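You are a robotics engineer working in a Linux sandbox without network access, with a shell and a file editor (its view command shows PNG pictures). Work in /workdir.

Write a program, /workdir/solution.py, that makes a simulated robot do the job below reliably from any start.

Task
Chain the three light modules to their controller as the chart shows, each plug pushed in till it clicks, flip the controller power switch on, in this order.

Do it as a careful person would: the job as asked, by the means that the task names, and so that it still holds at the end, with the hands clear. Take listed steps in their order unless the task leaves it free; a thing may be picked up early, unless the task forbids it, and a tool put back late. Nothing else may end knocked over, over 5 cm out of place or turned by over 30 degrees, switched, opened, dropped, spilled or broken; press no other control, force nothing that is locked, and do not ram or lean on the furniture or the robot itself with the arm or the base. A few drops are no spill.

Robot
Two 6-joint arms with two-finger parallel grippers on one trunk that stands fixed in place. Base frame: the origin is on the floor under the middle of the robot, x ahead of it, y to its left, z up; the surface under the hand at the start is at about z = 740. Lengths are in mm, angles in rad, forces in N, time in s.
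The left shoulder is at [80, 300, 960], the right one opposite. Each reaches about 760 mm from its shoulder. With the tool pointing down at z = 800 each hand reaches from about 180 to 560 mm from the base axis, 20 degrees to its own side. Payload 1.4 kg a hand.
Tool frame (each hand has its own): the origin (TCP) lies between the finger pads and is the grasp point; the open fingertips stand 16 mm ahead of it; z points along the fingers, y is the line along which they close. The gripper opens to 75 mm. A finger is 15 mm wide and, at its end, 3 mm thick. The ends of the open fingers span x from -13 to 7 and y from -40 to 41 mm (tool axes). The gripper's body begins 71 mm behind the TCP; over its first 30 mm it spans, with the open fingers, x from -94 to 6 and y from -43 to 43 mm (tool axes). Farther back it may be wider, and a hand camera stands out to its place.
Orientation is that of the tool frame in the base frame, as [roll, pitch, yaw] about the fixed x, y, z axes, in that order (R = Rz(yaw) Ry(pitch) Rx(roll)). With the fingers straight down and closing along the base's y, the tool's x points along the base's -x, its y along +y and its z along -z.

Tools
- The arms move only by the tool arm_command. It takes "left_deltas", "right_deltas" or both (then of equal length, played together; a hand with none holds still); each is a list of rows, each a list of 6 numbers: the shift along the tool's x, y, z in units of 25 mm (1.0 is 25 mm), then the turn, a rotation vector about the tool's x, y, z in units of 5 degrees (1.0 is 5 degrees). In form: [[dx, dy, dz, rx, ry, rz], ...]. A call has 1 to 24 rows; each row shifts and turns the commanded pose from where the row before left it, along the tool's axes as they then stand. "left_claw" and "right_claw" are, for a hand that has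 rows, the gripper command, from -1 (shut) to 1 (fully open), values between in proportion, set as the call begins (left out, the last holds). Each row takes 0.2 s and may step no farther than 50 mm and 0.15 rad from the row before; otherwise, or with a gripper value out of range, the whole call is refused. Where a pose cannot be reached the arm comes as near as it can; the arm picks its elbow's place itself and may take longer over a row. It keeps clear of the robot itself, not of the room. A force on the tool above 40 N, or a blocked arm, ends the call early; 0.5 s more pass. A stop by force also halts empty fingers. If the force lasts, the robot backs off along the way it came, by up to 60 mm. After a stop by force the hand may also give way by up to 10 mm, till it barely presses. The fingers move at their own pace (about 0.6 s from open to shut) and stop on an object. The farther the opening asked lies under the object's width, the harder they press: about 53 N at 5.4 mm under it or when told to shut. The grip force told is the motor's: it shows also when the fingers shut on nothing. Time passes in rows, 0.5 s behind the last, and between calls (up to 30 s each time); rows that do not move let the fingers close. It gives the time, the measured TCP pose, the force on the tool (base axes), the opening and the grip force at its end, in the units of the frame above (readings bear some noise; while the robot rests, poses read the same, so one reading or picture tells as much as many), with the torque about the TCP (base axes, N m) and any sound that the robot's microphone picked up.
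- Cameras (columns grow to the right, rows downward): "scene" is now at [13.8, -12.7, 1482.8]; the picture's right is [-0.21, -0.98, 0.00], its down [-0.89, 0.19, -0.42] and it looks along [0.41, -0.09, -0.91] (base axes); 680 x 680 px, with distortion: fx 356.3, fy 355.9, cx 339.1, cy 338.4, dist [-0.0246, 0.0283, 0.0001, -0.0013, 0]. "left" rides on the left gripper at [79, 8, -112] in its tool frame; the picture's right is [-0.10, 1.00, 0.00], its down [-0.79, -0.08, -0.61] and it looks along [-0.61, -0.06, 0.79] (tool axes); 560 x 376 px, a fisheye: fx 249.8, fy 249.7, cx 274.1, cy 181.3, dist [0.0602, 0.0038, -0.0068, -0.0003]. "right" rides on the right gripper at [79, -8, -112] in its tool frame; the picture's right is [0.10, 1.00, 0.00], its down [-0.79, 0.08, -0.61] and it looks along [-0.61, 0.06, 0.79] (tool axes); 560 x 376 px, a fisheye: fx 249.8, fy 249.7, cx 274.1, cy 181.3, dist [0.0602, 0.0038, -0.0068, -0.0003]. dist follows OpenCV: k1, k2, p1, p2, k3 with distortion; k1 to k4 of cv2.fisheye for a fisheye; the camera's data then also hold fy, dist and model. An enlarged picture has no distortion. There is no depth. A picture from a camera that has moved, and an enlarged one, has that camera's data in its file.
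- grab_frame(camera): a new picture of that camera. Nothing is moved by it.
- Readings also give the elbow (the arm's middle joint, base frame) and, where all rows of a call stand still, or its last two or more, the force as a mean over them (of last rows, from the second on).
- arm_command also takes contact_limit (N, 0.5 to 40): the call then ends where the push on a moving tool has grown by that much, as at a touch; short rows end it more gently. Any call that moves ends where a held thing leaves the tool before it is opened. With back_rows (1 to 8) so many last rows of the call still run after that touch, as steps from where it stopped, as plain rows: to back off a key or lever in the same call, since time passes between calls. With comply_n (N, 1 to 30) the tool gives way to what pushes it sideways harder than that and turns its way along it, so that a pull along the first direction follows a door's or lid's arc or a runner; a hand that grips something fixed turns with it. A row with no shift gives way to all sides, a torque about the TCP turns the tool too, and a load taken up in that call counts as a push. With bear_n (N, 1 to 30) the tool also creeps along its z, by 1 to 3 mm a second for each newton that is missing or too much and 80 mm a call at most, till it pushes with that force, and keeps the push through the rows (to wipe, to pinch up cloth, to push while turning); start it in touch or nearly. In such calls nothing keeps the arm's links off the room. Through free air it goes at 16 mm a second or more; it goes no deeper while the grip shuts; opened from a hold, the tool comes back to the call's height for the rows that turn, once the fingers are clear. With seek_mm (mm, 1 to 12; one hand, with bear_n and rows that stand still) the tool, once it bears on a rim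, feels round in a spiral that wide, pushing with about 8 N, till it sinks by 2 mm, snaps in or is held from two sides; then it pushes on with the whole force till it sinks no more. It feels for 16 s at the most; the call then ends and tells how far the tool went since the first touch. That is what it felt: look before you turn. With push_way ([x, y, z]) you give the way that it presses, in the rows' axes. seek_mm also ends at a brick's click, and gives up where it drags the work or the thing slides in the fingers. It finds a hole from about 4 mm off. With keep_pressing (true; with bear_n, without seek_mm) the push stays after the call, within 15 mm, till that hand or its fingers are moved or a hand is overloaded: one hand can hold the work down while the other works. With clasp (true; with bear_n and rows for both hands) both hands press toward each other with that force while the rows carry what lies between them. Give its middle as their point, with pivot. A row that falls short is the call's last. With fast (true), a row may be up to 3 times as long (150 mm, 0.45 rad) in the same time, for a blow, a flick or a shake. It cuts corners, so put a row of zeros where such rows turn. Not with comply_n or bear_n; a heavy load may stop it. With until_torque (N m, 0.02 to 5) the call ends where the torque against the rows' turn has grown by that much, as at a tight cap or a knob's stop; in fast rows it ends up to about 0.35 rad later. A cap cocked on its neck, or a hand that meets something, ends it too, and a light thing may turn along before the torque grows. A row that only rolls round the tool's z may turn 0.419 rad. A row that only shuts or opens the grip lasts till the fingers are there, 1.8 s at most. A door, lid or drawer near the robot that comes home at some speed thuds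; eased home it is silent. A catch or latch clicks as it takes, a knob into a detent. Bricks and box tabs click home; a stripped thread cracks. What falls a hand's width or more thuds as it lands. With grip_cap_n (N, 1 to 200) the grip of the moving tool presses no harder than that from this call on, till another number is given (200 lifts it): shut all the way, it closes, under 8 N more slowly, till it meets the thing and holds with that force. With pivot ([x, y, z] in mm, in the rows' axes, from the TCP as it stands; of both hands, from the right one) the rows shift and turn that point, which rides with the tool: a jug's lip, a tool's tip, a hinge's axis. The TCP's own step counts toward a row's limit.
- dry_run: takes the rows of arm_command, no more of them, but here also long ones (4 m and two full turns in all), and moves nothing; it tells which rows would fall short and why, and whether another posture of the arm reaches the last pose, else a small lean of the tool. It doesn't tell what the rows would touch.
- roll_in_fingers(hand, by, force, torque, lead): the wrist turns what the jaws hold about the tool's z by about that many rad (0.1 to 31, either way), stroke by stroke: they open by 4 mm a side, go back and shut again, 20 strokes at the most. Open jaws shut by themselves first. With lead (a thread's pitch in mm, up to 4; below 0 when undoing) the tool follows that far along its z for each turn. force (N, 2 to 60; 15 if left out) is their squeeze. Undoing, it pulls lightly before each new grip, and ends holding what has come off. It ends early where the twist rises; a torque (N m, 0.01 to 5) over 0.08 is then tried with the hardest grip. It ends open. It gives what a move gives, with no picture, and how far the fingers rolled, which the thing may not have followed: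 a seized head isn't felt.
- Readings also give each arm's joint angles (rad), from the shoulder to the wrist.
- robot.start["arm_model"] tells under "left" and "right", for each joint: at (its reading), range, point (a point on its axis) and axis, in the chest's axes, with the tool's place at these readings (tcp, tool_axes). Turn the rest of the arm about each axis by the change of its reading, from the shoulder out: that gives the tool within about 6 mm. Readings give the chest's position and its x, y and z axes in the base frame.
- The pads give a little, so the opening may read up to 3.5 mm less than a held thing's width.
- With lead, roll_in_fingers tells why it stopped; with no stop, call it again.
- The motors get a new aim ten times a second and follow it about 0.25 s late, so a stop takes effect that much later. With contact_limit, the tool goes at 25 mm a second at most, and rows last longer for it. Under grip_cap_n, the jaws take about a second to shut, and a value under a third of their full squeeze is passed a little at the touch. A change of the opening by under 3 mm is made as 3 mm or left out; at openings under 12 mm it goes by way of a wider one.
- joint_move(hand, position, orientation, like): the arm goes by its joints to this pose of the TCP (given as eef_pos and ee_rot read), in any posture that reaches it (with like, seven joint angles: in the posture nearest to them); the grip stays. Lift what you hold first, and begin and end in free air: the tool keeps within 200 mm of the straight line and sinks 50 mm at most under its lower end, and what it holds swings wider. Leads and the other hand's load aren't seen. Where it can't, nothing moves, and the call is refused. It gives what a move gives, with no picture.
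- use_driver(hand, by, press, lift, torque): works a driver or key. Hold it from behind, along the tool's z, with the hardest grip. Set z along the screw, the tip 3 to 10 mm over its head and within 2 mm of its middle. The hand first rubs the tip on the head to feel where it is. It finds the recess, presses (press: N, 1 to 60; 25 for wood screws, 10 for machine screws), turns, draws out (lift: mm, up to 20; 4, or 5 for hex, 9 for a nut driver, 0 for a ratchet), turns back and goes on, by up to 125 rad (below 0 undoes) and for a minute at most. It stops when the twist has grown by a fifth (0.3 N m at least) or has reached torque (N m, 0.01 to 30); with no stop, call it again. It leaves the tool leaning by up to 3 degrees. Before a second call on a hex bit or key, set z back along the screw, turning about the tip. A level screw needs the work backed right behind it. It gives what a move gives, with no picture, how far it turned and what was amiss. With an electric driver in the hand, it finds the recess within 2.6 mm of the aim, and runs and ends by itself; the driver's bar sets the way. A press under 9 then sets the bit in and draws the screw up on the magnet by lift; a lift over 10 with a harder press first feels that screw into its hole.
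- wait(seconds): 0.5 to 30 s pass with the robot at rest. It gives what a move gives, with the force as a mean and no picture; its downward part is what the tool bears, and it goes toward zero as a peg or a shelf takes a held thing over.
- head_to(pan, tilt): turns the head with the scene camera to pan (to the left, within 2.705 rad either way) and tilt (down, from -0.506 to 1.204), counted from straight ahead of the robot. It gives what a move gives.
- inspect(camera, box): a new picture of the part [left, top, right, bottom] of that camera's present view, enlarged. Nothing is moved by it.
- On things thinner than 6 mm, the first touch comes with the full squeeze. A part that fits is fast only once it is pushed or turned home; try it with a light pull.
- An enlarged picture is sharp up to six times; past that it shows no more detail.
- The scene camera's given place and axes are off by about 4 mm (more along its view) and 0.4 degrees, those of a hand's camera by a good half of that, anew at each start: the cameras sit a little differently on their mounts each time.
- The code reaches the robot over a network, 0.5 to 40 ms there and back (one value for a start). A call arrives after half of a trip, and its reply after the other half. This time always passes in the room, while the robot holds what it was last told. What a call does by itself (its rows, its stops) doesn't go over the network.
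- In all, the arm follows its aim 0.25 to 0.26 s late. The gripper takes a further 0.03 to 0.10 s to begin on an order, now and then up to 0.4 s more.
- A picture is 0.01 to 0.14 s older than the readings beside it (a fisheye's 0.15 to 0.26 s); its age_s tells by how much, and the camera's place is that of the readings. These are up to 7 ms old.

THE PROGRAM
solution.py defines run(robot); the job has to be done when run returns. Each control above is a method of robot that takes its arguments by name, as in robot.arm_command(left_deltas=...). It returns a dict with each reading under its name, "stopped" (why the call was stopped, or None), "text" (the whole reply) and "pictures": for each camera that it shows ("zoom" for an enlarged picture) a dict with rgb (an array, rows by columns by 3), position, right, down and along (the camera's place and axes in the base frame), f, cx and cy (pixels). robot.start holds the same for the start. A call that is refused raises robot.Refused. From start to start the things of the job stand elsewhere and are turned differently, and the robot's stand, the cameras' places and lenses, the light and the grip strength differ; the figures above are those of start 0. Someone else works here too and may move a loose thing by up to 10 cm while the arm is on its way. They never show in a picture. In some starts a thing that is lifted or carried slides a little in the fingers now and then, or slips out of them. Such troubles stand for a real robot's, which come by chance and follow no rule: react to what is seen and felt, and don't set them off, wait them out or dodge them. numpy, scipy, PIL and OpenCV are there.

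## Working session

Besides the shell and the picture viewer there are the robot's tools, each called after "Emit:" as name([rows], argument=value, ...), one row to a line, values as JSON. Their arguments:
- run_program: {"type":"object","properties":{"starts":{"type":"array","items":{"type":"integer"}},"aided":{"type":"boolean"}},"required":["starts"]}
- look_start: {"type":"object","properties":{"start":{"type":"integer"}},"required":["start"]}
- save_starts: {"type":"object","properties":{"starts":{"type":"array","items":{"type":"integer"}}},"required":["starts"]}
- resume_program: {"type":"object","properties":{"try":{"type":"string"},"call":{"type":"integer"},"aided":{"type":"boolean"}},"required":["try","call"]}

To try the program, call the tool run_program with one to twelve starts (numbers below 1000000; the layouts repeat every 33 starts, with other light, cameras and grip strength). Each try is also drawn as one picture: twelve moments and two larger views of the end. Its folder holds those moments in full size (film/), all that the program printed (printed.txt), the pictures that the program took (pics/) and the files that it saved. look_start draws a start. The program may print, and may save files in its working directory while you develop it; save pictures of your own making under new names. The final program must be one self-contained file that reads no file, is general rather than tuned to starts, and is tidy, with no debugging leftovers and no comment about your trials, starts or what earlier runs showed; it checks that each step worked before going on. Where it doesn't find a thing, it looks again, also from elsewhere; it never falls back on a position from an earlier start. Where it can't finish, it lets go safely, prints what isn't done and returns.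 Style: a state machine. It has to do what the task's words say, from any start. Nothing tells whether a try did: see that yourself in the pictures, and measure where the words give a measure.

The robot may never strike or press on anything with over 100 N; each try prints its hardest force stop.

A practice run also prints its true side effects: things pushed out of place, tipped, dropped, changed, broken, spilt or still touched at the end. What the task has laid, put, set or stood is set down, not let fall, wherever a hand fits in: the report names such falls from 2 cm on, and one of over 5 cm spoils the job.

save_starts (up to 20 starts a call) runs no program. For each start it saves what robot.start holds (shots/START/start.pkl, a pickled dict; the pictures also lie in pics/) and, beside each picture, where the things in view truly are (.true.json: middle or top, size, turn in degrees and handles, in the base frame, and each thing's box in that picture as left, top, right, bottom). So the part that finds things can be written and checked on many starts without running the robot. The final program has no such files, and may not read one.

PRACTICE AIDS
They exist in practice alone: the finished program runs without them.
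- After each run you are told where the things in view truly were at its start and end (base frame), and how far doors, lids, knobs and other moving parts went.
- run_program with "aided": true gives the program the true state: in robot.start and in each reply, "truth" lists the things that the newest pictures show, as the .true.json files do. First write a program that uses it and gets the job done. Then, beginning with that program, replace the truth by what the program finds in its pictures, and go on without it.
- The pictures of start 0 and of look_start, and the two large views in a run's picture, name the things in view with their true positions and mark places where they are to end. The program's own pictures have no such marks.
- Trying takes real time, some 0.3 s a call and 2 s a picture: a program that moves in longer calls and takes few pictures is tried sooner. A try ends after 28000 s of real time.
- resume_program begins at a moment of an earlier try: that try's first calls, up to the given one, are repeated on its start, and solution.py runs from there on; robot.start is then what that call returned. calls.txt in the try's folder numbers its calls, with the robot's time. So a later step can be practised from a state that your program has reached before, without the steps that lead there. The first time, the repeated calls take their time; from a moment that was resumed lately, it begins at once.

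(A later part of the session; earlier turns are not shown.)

```bash
cd /workdir && cat src/d_plan.py
```

```text
# ---------------------------------------------------------------- planning, in the rail frame lowered to the bench

PLUG_GRASP = shift(-9.5, 0, 10.5) @ tool(0, 38)       # the tool in the plug frame
PLUG_Z = 7.0
HANG = 190.0            # from the middle of the cord to the tips
HALF_CORD = 172         # along the cord, from its middle to that of a plug
SPREAD = 38.0           # from the middle line of a laid lead to each plug
CARRY_CLEARANCE = 42.0
DRAW = 130.0            # how far a lead is drawn along the bench, out from under another, before it is lifted
RAIL_TOP = 88.0
BENCH_SPAN = (-790, 290)
PINCH_FOOTPRINT = cuboid((-8, 0, 8), (-15, -7, 0, 7, 15), [0])      # of the open fingers round a cord
PICK_FOOTPRINT = cuboid((-10, 0, 10), (-18, -12, 12, 18), [0])      # and round a plug
SLIDES = cuboid((0, -20, 20), (0, -40, 40), (0, -20, 20, -40, 40))[1:]     # shift in x and y, and turn in degrees


def gripper_points():
    """Points on the outside of the gripper and its camera, in the tool frame."""
    corners = np.array([[6.5, 14, 16], [-6, 14, 16], [-53, 25, -33], [-73, 43, -42], [-94, 43, -71], [-94, 43, -110]])
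    edge = np.vstack([np.linspace(a, b, 5) for a, b in zip(corners, corners[1:])])
    rest = [[6, 43, -71], [6, 30, -35], [94, 23, -97], [94, 23, -127]]
    half = np.vstack([edge, rest])
    return np.vstack([half, half * [1, -1, 1]])


GRIPPER = gripper_points()


def clears_rail(pose, margin=10.0):
    x, _, z = apply(pose, GRIPPER).T
    return not np.any((x > -margin) & (z < RAIL_TOP + margin))


class Spot:
    """A place to lay a lead: the point between its tips, the way they face, and how unwelcome the place is."""

    def __init__(self, tips, facing, cost=0.0, spread=SPREAD):
        self.tips, self.facing, self.cost, self.spread = np.array(tips, float), facing, cost, spread

    def places(self, behind, across):
        return self.tips + cuboid(behind, across, [0])[:, :2] @ [-direction(self.facing), direction(self.facing + 90)]

    def plugs(self):
        return self.places(np.arange(5, 55, 8), (-self.spread, self.spread))

    def whole(self):
        return self.places(np.arange(0, HANG, 8), (-self.spread, 0, self.spread))

    def hold(self):
        return Hold(self.places([HANG - 8], [0])[0], self.facing + 90, self.facing, HANG)


class Hold:
    """A point to pinch a cord at, the cord's heading there, the side to which the latches will face when it hangs,
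    and how far it will hang. The line is the stretch of cord round it; the draw is a shift in y before the lift."""

    def __init__(self, point, heading, facing, hang, cost=0.0, line=None, draw=0.0):
        self.point, self.heading, self.facing, self.hang = point, heading, facing, hang
        self.cost, self.line, self.draw = cost, line, draw


def spots_before(y, x=-17):
    """Spots from which plugs can be taken to the sockets round y."""
    return [Spot([x - 0.9 * abs(facing), y + aside], facing, 0.6 * abs(aside) + 1.5 * abs(facing))
            for aside in (0, -25, 25, -50, 50) for facing in (0, -15, 15, -30, 30)]


def spare_spots(across_cost=0.0):
    """Spots across the bench and along it."""
    ys = np.arange(*BENCH_SPAN, 35)
    spots = [Spot([-17, y], 0, across_cost) for y in ys]
    spots += [Spot([-108, y], facing, 45) for y in ys for facing in (90, -90)]
    return [spot for spot in spots if all(BENCH_SPAN[0] < y < BENCH_SPAN[1] for _, y in spot.whole())]


class Carry:
    """One hand's way of lifting a lead by its cord and laying it down on a spot, latches up."""

    LEAN_COSTS = {0: 0, 10: 15, -10: 15, 22: 55, -22: 40}      # upright fingers get farthest under the cord

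    def __init__(self, hand, bench, link, hold, reverse, lean):
        self.hand, self.bench, self.link, self.hold = hand, bench, link, hold
        self.heading, self.lean = hold.heading + reverse, lean
        self.cost = hold.cost + self.LEAN_COSTS[lean]
        self.shoulder = apply(inverse(bench), hand.arm.points[0])[:2]
        self.grasp = self.pose(hold.point, 0, self.heading, 0)
        self.lift = self.transit = self.lay = None

    def pose(self, point, height, heading, bank):
        """The fingertips at a point; the tool banks away from the shoulder about the cord, for reach."""
        bank *= math.sin(math.radians(bearing(point - self.shoulder) - heading))
        return (self.bench @ shift(*point, height) @ turn("z", heading) @ turn("x", bank) @ tool(0, self.lean)
                @ shift(-min(6, max(-6, self.lean / 4)), 0, -16))

    def tilted(self, angle):
        """The grasp tilted about the cord, so that the finger nearer to the bench's edge rises."""
        axis = self.bench[:3, :2] @ direction(self.heading % 180)
        return nudged(self.grasp, np.r_[angle * axis, 0, 0, 0], apply(self.bench, [*self.hold.point, 0]))

    def can_grasp(self):
        reached = self.hand.arm.reaches([self.grasp, shift(z=70) @ self.grasp])
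        return reached and clears_rail(inverse(self.bench) @ self.grasp)

    def price(self, spot, bank):
        return self.cost + spot.cost + 0.3 * bank

    def routed(self, spot, bank):
        """A copy with the lift, the transit and the laying down laid out; None if the arm cannot follow them.
        The tips touch the bench before the hand draws back, so that the plugs lean after it."""
        hang, ahead, least = self.hold.hang, direction(spot.facing), wrap(spot.facing - self.hold.facing)
        top, heading = (max(hang, HANG) if len(self.link.open) == 2 else hang) + CARRY_CLEARANCE, self.heading + least
        if not self.hand.arm.reaches([self.pose(spot.tips, hang - 18, heading, bank)]):
            return None
        start, draw = self.hold.point, self.hold.draw
        first, last = np.array([np.clip(start[0], -140, -90), start[1] + draw]), spot.tips - 50 * ahead
        carry = copy.copy(self)
        carry.cost = self.price(spot, bank)
        carry.spot, carry.bank = spot, bank  #DBG
        carry.lift = [self.pose(start, 30, self.heading, 0), self.pose(first, top, self.heading, bank)]
        if draw:
            carry.lift.insert(1, self.pose(first, 70, self.heading, bank / 3))
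        carry.lay = [self.pose(spot.tips - (hang - 8) * math.sin(a) * ahead, 14 + (hang - 32) * math.cos(a), heading,
                               bank * (0.5 + 0.5 * math.cos(a))) for a in np.linspace(0, math.pi / 2, 7)]
        for swing in (least, least - math.copysign(360, least))[:len(self.link.open)]:
            carry.transit = [self.pose(first + part * (last - first), top, self.heading + part * swing, bank)
                             for part in np.linspace(0, 1, 7)[1:]]
            if self.hand.arm.reaches(carry.transit + carry.lift + carry.lay + [between(*carry.lift[-2:], 0.5)]):
                return carry if clears_rail(inverse(self.bench) @ carry.lay[-1]) else None
        return None

    def slid(self, move):
        """A copy that only slides the lead, with its plugs on the bench; None if the arm cannot follow."""
        carry, start, end = copy.copy(self), self.hold.point, apply_flat(move, self.hold.point)
        heading = self.heading + bearing(move[:, 0])
        carry.lift = [self.pose(start, 25, self.heading, 0)]
        carry.transit, carry.lay = ([self.pose(end, height, heading, 0)] for height in (25, 6))
        carry.spot, carry.bank = Spot(end - start, 999 + round(bearing(move[:, 0]))), 0; carry.move = move  #DBG
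        reached = self.hand.arm.reaches(carry.transit + carry.lay)
        return carry if reached and clears_rail(inverse(self.bench) @ carry.lay[0]) else None


class Link:
    """A lead and the two sockets that it is to join. Its zone is the part of the bench that it will then cover."""

    def __init__(self, colour, sockets):
        self.colour, self.sockets, self.open = colour, sockets, list(sockets)
        self.spots = spots_before(np.mean(sockets))
        self.zone = Spot([0, np.mean(sockets)], 0, spread=(sockets[0] - sockets[1]) / 2).whole()
        self.length = 0     # from plug to plug, the most that it was seen to have; a knot shortens it
        self.forget()

    def forget(self):
        """Drops what was learnt about the lead as it lay."""
        self.roll = 0       # in degrees, of a plug that was seen not to lie latch up
        self.picks = 0      # how often one of its plugs was tried; it is laid anew rather than tried on and on
        self.pinches = []   # the points at which its cord was tried


class Pick:
    """A plug to be taken to a socket, or one that sticks in it already."""

    def __init__(self, hand, link, plug, socket, sticking=False):
        self.hand, self.link, self.plug, self.socket, self.sticking = hand, link, plug, socket, sticking
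        self.partner = None     # the lead's other plug, while that is loose too


class Planner:
    """Chooses the next thing to do from one look at the bench."""

    NO_WAY = 400.0      # the cost of a carry that cannot be made
    AWKWARD = 300.0     # the cost from which other ways are looked for

    def __init__(self, hands, bench, links, pictures):
        self.hands, self.bench, self.links = hands, bench, links
        view = TopView(pictures, bench @ shift(z=PLUG_Z), (-270, 0), (BENCH_SPAN[0] - 60, BENCH_SPAN[1] + 60))
        self.leads = {link: Lead(view, link.colour) for link in links}
        self.filled = [y for link in links for y in link.sockets
                       if sits_in(pictures, link.colour, bench @ shift(0, y, -BENCH_Z))]
        for link in links:
            if len(self.leads[link].plugs) > len(link.open):
                link.open = [y for y in link.sockets if y in link.open or y not in self.filled]
        self.loose = [link for link in links if len(link.open) == 2]
        self.lines = {link: self.line(link) for link in links}
        for link in self.loose:
            if len(self.leads[link].plugs) == 2:
                link.length = max(link.length, len(self.lines[link]))

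    def line(self, link):
        """The cord's line from the plug that is home, or else from one on the bench."""
        lead = self.leads[link]
        ends = [np.array([-20, y]) for y in link.sockets if y not in link.open] or lead.plugs
        return lead.cord(*ends) if link.open and ends and len(lead.points) else np.empty((0, 2))

    def others(self, link, among):
        """The points that the other leads take up, hidden stretches of cord included."""
        parts = [np.vstack([self.leads[other].points, self.lines[other][::3]]) for other in among if other is not link]
        return np.vstack([np.empty((0, 2))] + parts)

    def has_room(self, link):
        return gap(link.zone, self.others(link, self.loose)) > 10

    def cover(self, link, other):
        """The x at which the other lead lies on this one's cord, or minus infinity."""
        line = self.lines[link]
        covered = line[self.leads[other].shows(line) & ~self.leads[link].shows(line)]
        return covered[:, 0].mean() if len(covered) > 1 else -np.inf

    def under(self, link, other):
        return self.cover(link, other) > -np.inf

    def pinned(self, link):
        """Whether a lead that lies on it has to go first. Of two that are hooked into each other, the one that is
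        covered nearer to the bench's edge goes first, as it swings the other's plugs toward the rail."""
        return any(self.cover(link, other) > self.cover(other, link) for other in self.loose)

    def draw(self, link):
        """Lifting a lead at once would throw over another that lies on it, so it is first drawn away from its plugs."""
        line = self.lines[link]
        covered = any(self.under(link, other) for other in self.links)
        return DRAW * unit(line[len(line) // 2] - line[[0, -1]].mean(0))[1] if covered else 0.0

    def next_pick(self):
        """A lead that is half plugged in comes first. A loose one is begun only if both its plugs can be taken,
        with the plug that lies farther ahead and whose way the other does not cross."""
        for link in sorted(self.links, key=lambda link: len(link.open)):
            plugs = self.leads[link].plugs
            sticking = [y for y in link.open if y in self.filled]
            if sticking and len(plugs) < len(link.open):
                return self.handed(link, shift(8 - TIP, sticking[0], -BENCH_Z), sticking[0], sticking=True)
            hindered = link in self.loose and (self.pinned(link) or not self.has_room(link))
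            if not link.open or len(plugs) != len(link.open) or link.roll or link.picks > 1 or hindered:
                continue
            picks = [self.pick(link, plug, socket) for plug, socket in zip(plugs, link.open)]
            if all(picks):
                crowding = [max(0, 70 - abs(other[1] - socket)) for other, socket in zip(plugs[::-1], link.open)]
                first, *rest = (picks[i] for i in np.argsort(crowding - np.array(plugs)[:, 0]))
                first.partner = rest[0] if rest else None
                return first
        return None

    def pick(self, link, plug, socket):
        """The pick of a plug that lies before its socket with room for the fingers, or None."""
        x, y, heading = plug
        pose = shift(x, y, PLUG_Z) @ turn("z", heading) @ shift(3)
        fingers = apply_flat(pose, PICK_FOOTPRINT)
        plugged = cuboid(np.arange(-80, 0, 10), self.filled, [0]).reshape(-1, 3)[:, :2]
        beside = np.vstack([plugged] + [other[:2] for other in self.leads[link].plugs if other is not plug])
        if abs(heading) > 70 or abs(y - socket) > 130 or not clears_rail(pose @ PLUG_GRASP, 5) \
                or gap(fingers, self.others(link, self.links)) < 4 or gap(fingers, beside) < 15:
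            return None
        return self.handed(link, pose, socket)

    def handed(self, link, pose, socket, sticking=False):
        """The pick for the nearer hand that reaches both the plug and the socket, or None."""
        stations = [pose, shift(z=90) @ pose] + [shift(depth - TIP, socket, -BENCH_Z) for depth in (-35, HOME_DEPTH)]
        for hand in sorted(self.hands, key=lambda hand: norm(hand.arm.points[0] - apply(self.bench, [0, socket, 0]))):
            if hand.arm.reaches([self.bench @ station @ PLUG_GRASP for station in stations]):
                return Pick(hand, link, self.bench @ pose, socket, sticking)
        return None

    def next_carry(self):
        """Fetches in a lead's last plug. A lead that hangs off the bench or has curled up may come down anyhow, so it
        is laid along the bench, far from the edge. Else brings a lead before its sockets; failing that, out of
        another's way, nearer to them, or to where its middle can be taken."""
        grasps = {link: self.grasps(link, self.holds(link)) for link in self.links if link.open}
        for link in grasps:
            spots, astray = [], len(self.leads[link].plugs) < 2 or len(self.lines[link]) < 0.92 * link.length
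            if link not in self.loose:
                spots = spots_before(link.open[0], -50)
            elif astray and not self.pinned(link):
                spots = self.free(link, spare_spots(across_cost=150))
            if carry := self.carry(grasps[link], spots):
                return carry
        uppermost = {link: grasps[link] for link in self.loose if not self.pinned(link)}
        pinned = {link: grasps[link] for link in self.loose if link not in uppermost}
        return self.best_move(uppermost) or self.best_move(pinned)

    def best_move(self, grasps):
        """The carry or slide, by one of these grasps of each lead, that leaves the least work; or None."""
        direct = [self.carry(grasps[link], self.free(link, link.spots)) for link in grasps if self.has_room(link)]
        options = [(carry.cost, carry) for carry in direct if carry]
        if all(cost > self.AWKWARD for cost, _ in options):
            for link in grasps:
                options += [*self.detours(link, grasps[link]), *self.slides(link, grasps[link])]
        return min(options, key=lambda option: option[0], default=(0, None))[1]

    def holds(self, link, most_aside=15, move=np.eye(4)):
        """A loose lead has to be held near its middle to hang evenly, one that is plugged in just behind its free plug.
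        With a move, these are the holds that the lead would offer after it."""
        lead, others, holds = self.leads[link], self.others(link, self.links), []
        line, plugs = apply_flat(move, self.lines[link]), [apply_flat(move, plug) for plug in lead.plugs]
        if len(line) < 60:
            return holds
        headings = np.unwrap(bearing(ndimage.gaussian_filter1d(line, 6, axis=0, order=1, mode="nearest").T), period=360)
        inward = math.copysign(90, headings[-20] - headings[20]) + (180 if link.roll == 180 else 0)
        middle, draw = len(line) // 2 if len(plugs) == 2 else min(HALF_CORD, len(line) - 9), self.draw(link)
        for i in range(middle % 15 + 15, len(line) - 8, 15):
            point, heading, aside = line[i], headings[i], abs(i - middle)
            room = gap(apply_flat(shift(*point) @ turn("z", heading), PINCH_FOOTPRINT), others)
            overhang, bare = max(0, BENCH_EDGE + 10 - point[0]), lead.shows(self.lines[link][i - 8:i + 9]).all()
            if room < 4 or overhang > 20 or gap([point], plugs) < 42 or not bare:
                continue
            tried = sum(norm(point - other) < 8 for other in link.pinches)
            cost, stretch = 4 * max(0, 18 - room) + 4 * overhang + 60 * tried ** 2, line[max(0, i - 70):i + 70]
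            if link in self.loose and aside <= most_aside:
                hang = HANG + aside - (max(0, HALF_CORD - link.length / 2) if link.length else 0)
                holds.append(Hold(point, heading, heading + inward, hang, cost + 1.5 * aside, stretch, draw))
            elif link not in self.loose and i > 160:
                hang = min(len(line) - i + 25, 115) if plugs else 115
                holds.append(Hold(point, heading, heading, hang, cost + len(line) - i, stretch))
        return holds

    def free(self, link, spots):
        others = self.others(link, self.links)
        return [spot for spot in spots if gap(spot.whole(), others) > 12 and gap(spot.plugs(), others) > 25]

    def grasps(self, link, holds):
        ways = itertools.product(self.hands, [self.bench], [link], holds, (0, 180), Carry.LEAN_COSTS)
        grasps = [carry for carry in itertools.starmap(Carry, ways) if carry.can_grasp()]
        least = min((carry.cost for carry in grasps), default=0)
        return [carry for carry in grasps if carry.cost < least + 100]

    @staticmethod
    def carry(grasps, spots):
        """The most welcome carry from one of the grasps to one of the spots, or None."""
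        options = sorted(itertools.product(grasps, spots, (0, 25, 45, 60)), key=lambda option: Carry.price(*option))
        return next(filter(None, itertools.starmap(Carry.routed, options)), None)

    def detours(self, link, grasps):
        """Carries to spare spots, each with what it adds to the work. They are of use where they make room for
        another lead, or where this one can go on from there to its sockets."""
        def price(carry):
            return carry.cost if carry else self.NO_WAY

        rest, expected = set(self.loose) - {link}, self.has_room(link)
        hindered = {other for other in rest if gap(other.zone, self.leads[link].points) < 30 or self.under(other, link)}
        waiting = {other for other in hindered if gap(other.zone, self.others(other, rest)) > 10}
        saved = price(self.carry(grasps, link.spots))
        for spot in self.free(link, spare_spots()) if hindered or expected else []:
            if first := self.carry(grasps, [spot]):
                second = self.carry(self.grasps(link, [spot.hold()]), link.spots)
                passing = expected and second
                blocked = set() if passing else {other for other in rest if gap(other.zone, spot.whole()) < 35}
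                work = first.cost + price(second) - saved / 2 + 100 * len(blocked)
                yield work + (0 if passing or waiting - blocked else self.NO_WAY), first

    def slides(self, link, grasps):
        """Slides after which the lead is easier to carry, each with what it adds to the work; as a last resort, any
        safe one. A lead that is hooked into another takes that along, so it is not pulled from it or to the edge."""
        def price(ways):
            carry = self.carry(ways, spots)
            return carry.cost if carry else self.NO_WAY

        lead, others = self.leads[link], self.others(link, self.links)
        own = self.free(link, link.spots) if self.has_room(link) else []
        spots = own or self.free(link, spare_spots())[::3]
        handles, before = sorted(self.grasps(link, self.holds(link, 120)), key=lambda carry: carry.cost), price(grasps)
        draw = self.draw(link)
        for x, y, degrees in SLIDES if handles and lead.plugs else []:
            pivot = shift(*np.mean(lead.plugs, 0)[:2])
            move = shift(x, y) @ pivot @ turn("z", degrees) @ inverse(pivot)
            plugs, line = apply_flat(move, lead.plugs), apply_flat(move, self.lines[link])
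            inward, along = (line - self.lines[link])[len(line) // 2]
            drags = draw and (inward < -5 or along * np.sign(draw) < 20)
            if gap(plugs, others) < 25 or plugs[:, 0].max() > -28 or line[:, 0].max() > -10 or drags:
                continue
            if slide := next(filter(None, (carry.slid(move) for carry in handles)), None):
                after = price(self.grasps(link, self.holds(link, move=move)))
                risk = 0.3 * max(0, BENCH_EDGE + 60 - plugs[:, 0].min()) ** 2 + 3 * max(0, 10 - gap(line, others))
                work = 0.5 * after + 0.2 * (slide.cost + math.hypot(x, y, degrees)) + risk
                if after < before - 40:
                    yield work + (0 if own else 150), slide
                elif before == self.NO_WAY:
                    yield work + 3 * self.NO_WAY, slide
```

```bash
cd /workdir && cat src/e_job.py
```

```text
# ---------------------------------------------------------------- the job

VIEWPOINTS = ((0.0, 1.05), (-0.3, 1.0), (0.3, 1.0))     # pan and tilt of the head
PUSHES = (16, 28, 36, 46, 46)                           # the forces tried on a plug, one after the other
PUSH_DIP = 11.0         # degrees; the push then runs from the pads to the tip and does not pitch the plug
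PITCHES = [turn("y", degrees) for degrees in (4, -4, 8, -8, 13, -13)]       # how a plug may have turned in the fingers
DOWN = np.array([0.0, 0.0, -1.0])
PLUG_OPENING = 34.0
CORD_OPENING = 24.0
MOST_SETBACKS = 12
MOST_CARRIES = 20


class State(enum.Enum):
    ORIENT = enum.auto()
    SURVEY = enum.auto()
    PINCH = enum.auto()
    CARRY = enum.auto()
    PICK = enum.auto()
    ALIGN = enum.auto()
    PUSH = enum.auto()
    RELEASE = enum.auto()
    SWITCH = enum.auto()
    RECOVER = enum.auto()
    FINISH = enum.auto()


def d6(T): return np.r_[T[:3, 3], np.degrees(rotvec(T))]  #DBG
np.set_printoptions(precision=1, suppress=True, linewidth=200)  #DBG


class Job:
    """Each state is the method of its name; it returns the next state."""

    def __init__(self, robot):
        self.robot = robot
        self.hands = [Hand(robot, side) for side in ("left", "right")]
        self.viewpoints = itertools.cycle(VIEWPOINTS)
        self.scene = self.rail = self.bench = None
        self.links = []
        self.plan = self.hand = None    # the carry or pick under way, and its hand
        self.held = None                # the plug in the tool frame
        self.socket = None              # the socket's mouth, as the hand's camera sees it
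        self.way_down = []              # poses that set down what the hand holds
        self.switched_on = False
        self.setbacks = self.carries = self.entries = 0

    def say(self, *a):  #DBG
        h = self.hand  #DBG
        print('  ', *a, '' if h is None else '| #%d op%.1f %s %s' % (self.robot.calls, h.reading('opening'), (h.reply['stopped'] or '')[:55], ' '.join(l for l in h.reply['text'].splitlines() if l.startswith('heard'))))  #DBG

    def work(self):
        state = State.ORIENT
        state = getattr(self, 'resumed', state)  #DBG
        while state:
            try:
                dump(self, state)  #DBG
                state = getattr(self, state.name.lower())()
            except Exception as trouble:        # a setback, a refused call, or a picture that makes no sense
                if not isinstance(trouble, Setback): import traceback; print('CRASH', traceback.format_exc()[-900:])  #DBG
                print(f"{state.name.lower()}: {trouble}")
                self.setbacks += 1
                state = State.RECOVER if state is not State.RECOVER else State.FINISH

    def park(self):
        for hand in self.hands:
            hand.parked = hand.parked or any(hand.swing(PARK) for _ in range(3))
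            require(hand.parked, f"the {hand.side} arm did not get out of the way")

    def zoom(self, points):
        return Picture(self.robot.inspect(camera="scene", box=self.scene.box(points))["pictures"]["zoom"])

    def bench_pictures(self):
        return [self.zoom(cuboid((260, 640), (y - 210, y + 210), [BENCH_HEIGHT])) for y in (300, -80, -460)]

    def orient(self):
        """Finds the rail and reads the chart, each time with the head turned another way."""
        self.park()
        pan, tilt = next(self.viewpoints)
        self.robot.head_to(pan=pan, tilt=tilt)
        self.scene = Picture(self.robot.grab_frame(camera="scene")["pictures"]["scene"])
        rail = find_rail(self.bench_pictures())
        require(rail is not None, "the modules are not in view")
        self.rail, self.bench = rail, rail @ shift(z=BENCH_Z)
        if not self.links:
            colours = read_chart(self.zoom(apply(self.bench, cuboid((200, 350), (-560, -20), (0, 260)))))
            require(colours, "the chart cannot be read")
            self.links = [Link(colour, sockets) for colour, sockets in zip(colours, LINKS)]
        return State.SURVEY

    def survey(self):
        """Looks at the leads and the sockets, and chooses what to do next."""
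        self.park()
        planner = Planner(self.hands, self.bench, self.links, self.bench_pictures())
        TOPS.append(planner.leads[self.links[0]].view.rgb[::-1, ::-1].copy()); cv2.putText(TOPS[-1], str(self.robot.calls), (5, 30), 0, 1, (0, 0, 0), 2); cv2.imwrite('top.png', np.vstack(TOPS)[..., ::-1])  #DBG
        print('  ', [(l.colour[0], np.round(planner.leads[l].plugs).astype(int).tolist()) for l in self.links if l.open], planner.filled)  #DBG
        if not any(link.open for link in self.links):
            return State.FINISH if self.switched_on else State.SWITCH
        self.plan = planner.next_pick() or (planner.next_carry() if self.carries < MOST_CARRIES else None)
        if not self.plan:
            for link in self.links:
                link.forget()
            raise Setback("no lead can be taken as they lie")
        self.hand = self.plan.hand
        return State.PICK if isinstance(self.plan, Pick) else State.PINCH

    def pinch(self):
        """Takes hold of a cord. At the bench's edge the hand tilts, so that the outer finger closes above the edge;
        after a miss it tries another tilt."""
        hand, carry = self.hand, self.plan
        hold, colour = carry.hold, carry.link.colour
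        carry.link.pinches.append(hold.point)
        print('  ', colour, hand.side, 'at', hold.point, 'draw %d facing %d hang %d lean %d bank %d cost %d ->' % (hold.draw, wrap(hold.facing), hold.hang, carry.lean, carry.bank, carry.cost), carry.spot.tips, carry.spot.facing)  #DBG
        plane, tilt = self.bench @ shift(z=CORD_RADIUS), 0.08 if hold.point[0] < BENCH_EDGE + 16 else 0
        hand.swing(hand.arm.posture(shift(z=70) @ carry.grasp), opening=CORD_OPENING)
        for change in (-0.1, 0.2, -0.3, 0):
            require(hand.approach(shift(z=40) @ carry.tilted(tilt), DOWN), "the hand did not get above the cord")
            move, share = find_cord(hand.look(apply(plane, [*hold.point, 0]), 110), colour, hold.line, plane, 45)
            require(share > 0.55, "the cord is not where it was")
            grasp = shift(*plane[:3, :2] @ move) @ carry.tilted(tilt)
            hand.touch_down(grasp)
            z0 = d6(inverse(grasp) @ hand.pose)[:3]  #DBG
            hand.set_opening(12)
            hand.set_opening(0)
            self.say('cord', move, round(share, 2), 'down', z0, 'tilt %.2f' % tilt)  #DBG
            self.way_down, blocked = [shift(z=10) @ grasp], hand.reading("opening") > 6
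            if not blocked and hand.line(shift(z=45) @ grasp, step=10) and self.holds_cord():
                return State.CARRY
            tilt += 0.1 if blocked else change
            self.way_down = []
            hand.set_opening(CORD_OPENING)
            hand.line(shift(z=60) @ grasp, step=15)
        raise Setback("the fingers missed the cord")

    def holds_cord(self):
        """Whether the cord shows at the fingertips, as wide as it is from that near."""
        hand = self.hand
        tips = apply(hand.pose, [0, 0, 14])
        picture = hand.look(tips, 30)
        width = 2 * CORD_RADIUS * picture.scale(tips)
        mask = colour_mask(picture.rgb, self.plan.link.colour).astype(np.uint8)
        wide = cv2.morphologyEx(mask, cv2.MORPH_OPEN, disc(int(0.8 * width)))
        off = gap(picture.project([tips]), np.argwhere(wide)[:, ::-1])
        self.say('cord gap %.1f' % (off / width))  #DBG
        return 0.2 < hand.reading("opening") < 6 and off < 3 * width

    def carry(self):
        """Takes the pinched lead to its new place and lays it down."""
        hand, carry = self.hand, self.plan
        self.carries += 1
        carry.link.forget()
        self.way_down = carry.lift[::-1] + self.way_down
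        require(hand.line(*carry.lift, step=15), "the lift was stopped")
        self.zoom(hand.pose[:3, 3] + cuboid((-130, 130), (-130, 130), (-230, 0)))  #DBG
        self.way_down = carry.lay
        require(hand.glide(*carry.transit, step=20), "the carry was stopped")
        require(self.holds_cord(), "the cord slipped out of the fingers")
        self.way_down = carry.lay[-1:]
        require(hand.glide(*carry.lay, step=14), "the laying down was stopped")
        self.let_go(CORD_OPENING)
        return State.SURVEY

    def let_go(self, opening):
        hand = self.hand
        hand.set_opening(opening)
        self.way_down = []
        back = hand.aim @ shift(z=-35)
        hand.line(back, shift(z=40) @ back, step=15)

    def hover(self, pick):
        """Brings the open fingers over a plug. Gives the plug's pose, provided that its latch is up."""
        self.hand = hand = pick.hand
        link, plug = pick.link, pick.plug
        hand.swing(hand.arm.posture(shift(z=90) @ plug @ PLUG_GRASP), opening=PLUG_OPENING)
        for height, reach in ((50, 42), (20, 12)):
            require(hand.approach(shift(z=height) @ plug @ PLUG_GRASP, DOWN), "the hand did not get above the plug")
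            plug, roll, share = find_plug(hand.look(plug[:3, 3], 20 + reach), link.colour, plug, reach)
            self.say('plug', d6(inverse(pick.plug) @ plug), find_plug.shares) if height < 25 or share < .8 else 0  #DBG
            require(share > 0.55, "the plug is not where it was")
            room = pick.sticking or clears_rail(inverse(self.bench) @ plug @ PLUG_GRASP, -8)
            reached = hand.arm.within(hand.arm.posture(plug @ PLUG_GRASP), 0)
            require(room and reached and plug[2, 2] > 0.6, "the plug cannot be taken as it lies")
        link.roll = roll if share > 0.7 and not pick.sticking else 0
        require(not link.roll, "the plug does not lie latch up")
        return plug

    def pick(self):
        """Takes a plug and brings it before its socket, having seen that the lead's other one lies latch up too."""
        pick = self.plan
        pick.link.picks += 1
        print('  ', pick.link.colour, pick.hand.side, 'to', pick.socket, 'STICKING' * pick.sticking)  #DBG
        if pick.partner:
            self.hover(pick.partner)
            self.hand.line(shift(z=60) @ self.hand.aim)
            if self.hand is not pick.hand:
                self.park()
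        plug, hand = self.hover(pick), pick.hand
        for _ in range(3):
            hand.approach(plug @ PLUG_GRASP, DOWN, 15)
            plug, share = PLUG.fit(hand.look(plug[:3, 3], 35), pick.link.colour, plug, 10)
            require(share > 0.45, "the plug is not between the fingers")
            miss = apply(inverse(plug), hand.pose[:3, 3]) - PLUG_GRASP[:3, 3]
            self.say('miss', miss, round(share, 2))  #DBG
            if (abs(miss) < (2, 4, 2.5)).all():
                break
        hand.set_opening(0)
        require(12 < hand.reading("opening") < 18, "the fingers did not close on the plug's sides")
        self.held = inverse(hand.pose) @ plug
        self.held[1, 3] = 0         # the fingers have centred it
        hand.clicks = self.entries = 0
        self.socket = self.rail @ shift(y=pick.socket)
        if not pick.sticking:
            lifted = shift(*self.rail[:3, :3] @ [min(0, -30 - self.tip()[0, 3]), 0, 22]) @ hand.aim
            self.way_down = [self.tool_at(-40), lifted, shift(z=-18) @ lifted]
            require(hand.line(lifted, step=10), "the lift was stopped")
            hand.lag = np.eye(4)
            require(hand.approach(self.tool_at(-30), self.socket[:3, 0]), "the plug did not get before its socket")
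        self.measure(25)
        return State.ALIGN

    def tip(self):
        """The plug's tip in the socket's frame."""
        return inverse(self.socket) @ self.hand.pose @ self.held @ shift(TIP)

    def tool_at(self, depth):
        """The tool's pose with the plug in line with the socket and its tip that deep in it."""
        return self.socket @ shift(depth - TIP) @ inverse(self.held)

    def measure(self, reach=8, entered=False):
        """Finds the plug in the fingers and its socket in the same pictures. A socket that the tip has entered is
        sought in line with it, as the arm's readings stray when it pushes."""
        hand, y = self.hand, self.plan.socket
        require(hand.reading("opening") > 10, "the plug slipped out of the fingers")
        close = hand.look(apply(hand.pose @ self.held, [8, 0, 0]), 35)
        plug, share = HELD_PLUG.fit(close, self.plan.link.colour, hand.pose @ self.held, 8, (0.1, 5), PITCHES)
        s1 = share  #DBG
        require(share > 0.35, "the plug is not seen in the fingers")
        self.held = inverse(hand.pose) @ plug
        if entered:
            self.socket = self.socket @ shift(*self.tip()[:3, 3] - [np.clip(self.tip()[0, 3], 0, HOME_DEPTH), 0, 0])
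        rail = self.socket @ shift(y=-y)
        taken = [other for link in self.links for other in link.sockets if other not in link.open]
        seated = [rail @ shift(HOME_DEPTH - TIP, other) for other in taken]
        hiding = [apply(pose, solid) for pose in seated + [plug] for solid in PLUG.solids]
        hiding += [apply(hand.pose @ shift(y=self.held[1, 3]), solid) for solid in hand.fingers()]
        wide = hand.look_at(apply(rail, cuboid([0], (y - 135, y + 135) if y else (-220, 30), (-20, 30))))
        rail, share = fit_rail([wide, close], rail, self.socket[:3, 3], (0.06, 10), reach, hiding)
        require(share > 0.45, "the socket is not in view")
        self.socket = rail @ shift(y=y)
        self.say('tip', d6(self.tip()), '%.2f %.2f' % (s1, share), 'H', d6(inverse(self.held) @ frame(PLUG_GRASP[:3, :3].T))[:5] if reach > 8 or self.tip()[0, 3] > 5 else '')  #DBG

    def align(self):
        """Brings the tip before the socket and then forward. On the rim it is slid toward the middle."""
        hand, slides = self.hand, 0
        self.entries += 1
        for _ in range(16 if self.entries < 4 else 0):
            tip = self.tip()
            depth, off, askew = tip[0, 3], abs(tip[1:3, 3]).max(), np.degrees(norm(rotvec(tip)))
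            if depth > -0.8 and off < (2 if depth > 5 else 1.3):
                return State.PUSH
            if depth > -0.8 and off < 4.5 and askew < 4 and slides < 3:
                slides += 1
                hand.line(shift(*self.socket[:3, :3] @ [1, *-1.3 * tip[1:3, 3]]) @ hand.aim, step=1.5)
            elif -8 < depth <= -0.8 and off < 2.3 and askew < 3:
                hand.line(self.tool_at(5) @ inverse(hand.pose) @ hand.aim, step=3)
            else:
                slides = 0
                hand.approach(self.tool_at(-4 if depth > -15 and off < 6 else -10), self.socket[:3, 0])
            self.measure()
        raise Setback("the plug did not find its socket")

    def push(self):
        """The plug is home when it has clicked, or when hard pushes leave it at full depth."""
        hand, full = self.hand, 0
        for force in PUSHES:
            line, entered = self.socket @ shift(9) @ turn("y", PUSH_DIP), self.tip()[0, 3] > 1.5
            hand.press(self.tool_at(9), line[:3, 3], line[:3, 0], force)
            self.measure(entered=entered)
            depth, off = self.tip()[0, 3], abs(self.tip()[1:3, 3]).max()
            full = full + 1 if depth > HOME_DEPTH - 0.7 else 0
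            if hand.clicks and depth > HOME_DEPTH - 3 or full > 2:
                self.plan.link.open.remove(self.plan.socket)
                self.plan.link.forget()
                return State.RELEASE
            if depth < 1.5 or off > 2.2 and depth < HOME_DEPTH - 3:
                hand.approach(self.tool_at(-10), self.socket[:3, 0])
                self.measure()
                return State.ALIGN
        self.way_down = []
        raise Setback("the plug does not click")

    def release(self):
        """Takes the strain off the plug and lets go of it."""
        self.hand.line(self.hand.pose, step=5)
        self.let_go(PLUG_OPENING)
        return State.SURVEY

    def switch(self):
        """Presses the rocker's front end with the shut fingers, harder each time, until the lamp is lit."""
        self.park()
        rocker = self.rail @ SWITCH
        self.hand = hand = min(self.hands, key=lambda hand: norm(hand.arm.points[0] - rocker[:3, 3]))

        def fingertip(height, ahead, lean):
            point = apply(rocker, [ahead - 11, 0, 2.5 + height])
            return frame(self.rail[:3, :3], point) @ tool(0, lean) @ shift(-6, 0, -16)

        leans = [lean for lean in (20, 28, 36) if hand.arm.reaches([fingertip(0, 0, lean), fingertip(100, 0, lean)])]
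        lean = min(leans, default=44)
        hand.swing(hand.arm.posture(fingertip(100, 0, lean)), opening=0)
        for ahead, force in ((0, 10), (0, 18), (-3, 28), (3, 28), (0, 38)):
            for height, reach in ((35, 25), (12, 10)):
                require(hand.approach(fingertip(height, ahead, lean), DOWN), "the hand did not get above the switch")
                rocker, share = ROCKER.fit(hand.look(rocker[:3, 3], 25 + reach), "red", rocker, reach, (0.05, 10))
                self.say('rocker', lean, d6(inverse(self.rail @ SWITCH) @ rocker), round(share, 2))  #DBG
                require(share > 0.4, "the switch is not in view")
            hand.clicks = 0
            hand.line(fingertip(-4, ahead, lean) @ hand.lag, step=4)
            self.say('touch')  #DBG
            if not hand.clicks:
                hand.press(hand.pose, apply(hand.pose, [6, 0, 16]), DOWN, force)
                self.say('press', force)  #DBG
            hand.line(shift(z=40) @ hand.aim, step=10)
            self.switched_on = lamp_is_lit(hand.look(rocker[:3, 3] + self.rail[:3, :3] @ LAMP, 20))
            if self.switched_on:
                hand.line(shift(z=60) @ hand.aim)
                self.park()
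                return State.FINISH
        raise Setback("the switch does not flip")

    def recover(self):
        """Sets down what the hand may hold, and takes the hand away."""
        if self.hand and not self.hand.parked:
            if self.way_down:
                self.hand.line(*self.way_down, step=12)
            self.let_go(PLUG_OPENING)
        return State.ORIENT if self.setbacks < MOST_SETBACKS else State.FINISH

    def finish(self):
        """Tells what is not done."""
        if not self.links:
            print("Not done: no lead is plugged in.")
        for link in self.links:
            if link.open:
                print(f"Not done: {len(link.open)} of the {link.colour} lead's plugs still to be plugged in.")
        if not self.switched_on:
            print("Not done: the controller is not switched on.")
        return None


def run(robot):
    Job(robot).work()
```

```bash
cd /workdir && cp -r src src_bak57 && ./mk final && cp solution.py final_v3.py && grep -n "DBG\|dump(\|TOPS\|truth" solution.py; python3 -m pyflakes solution.py 2>&1 | head
```

```text
1511 solution.py
python3.13: No module named pyflakesunused: ['align', 'finish', 'orient', 'pinch', 'push', 'recover', 'release', 'survey', 'switch']
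long: []
```

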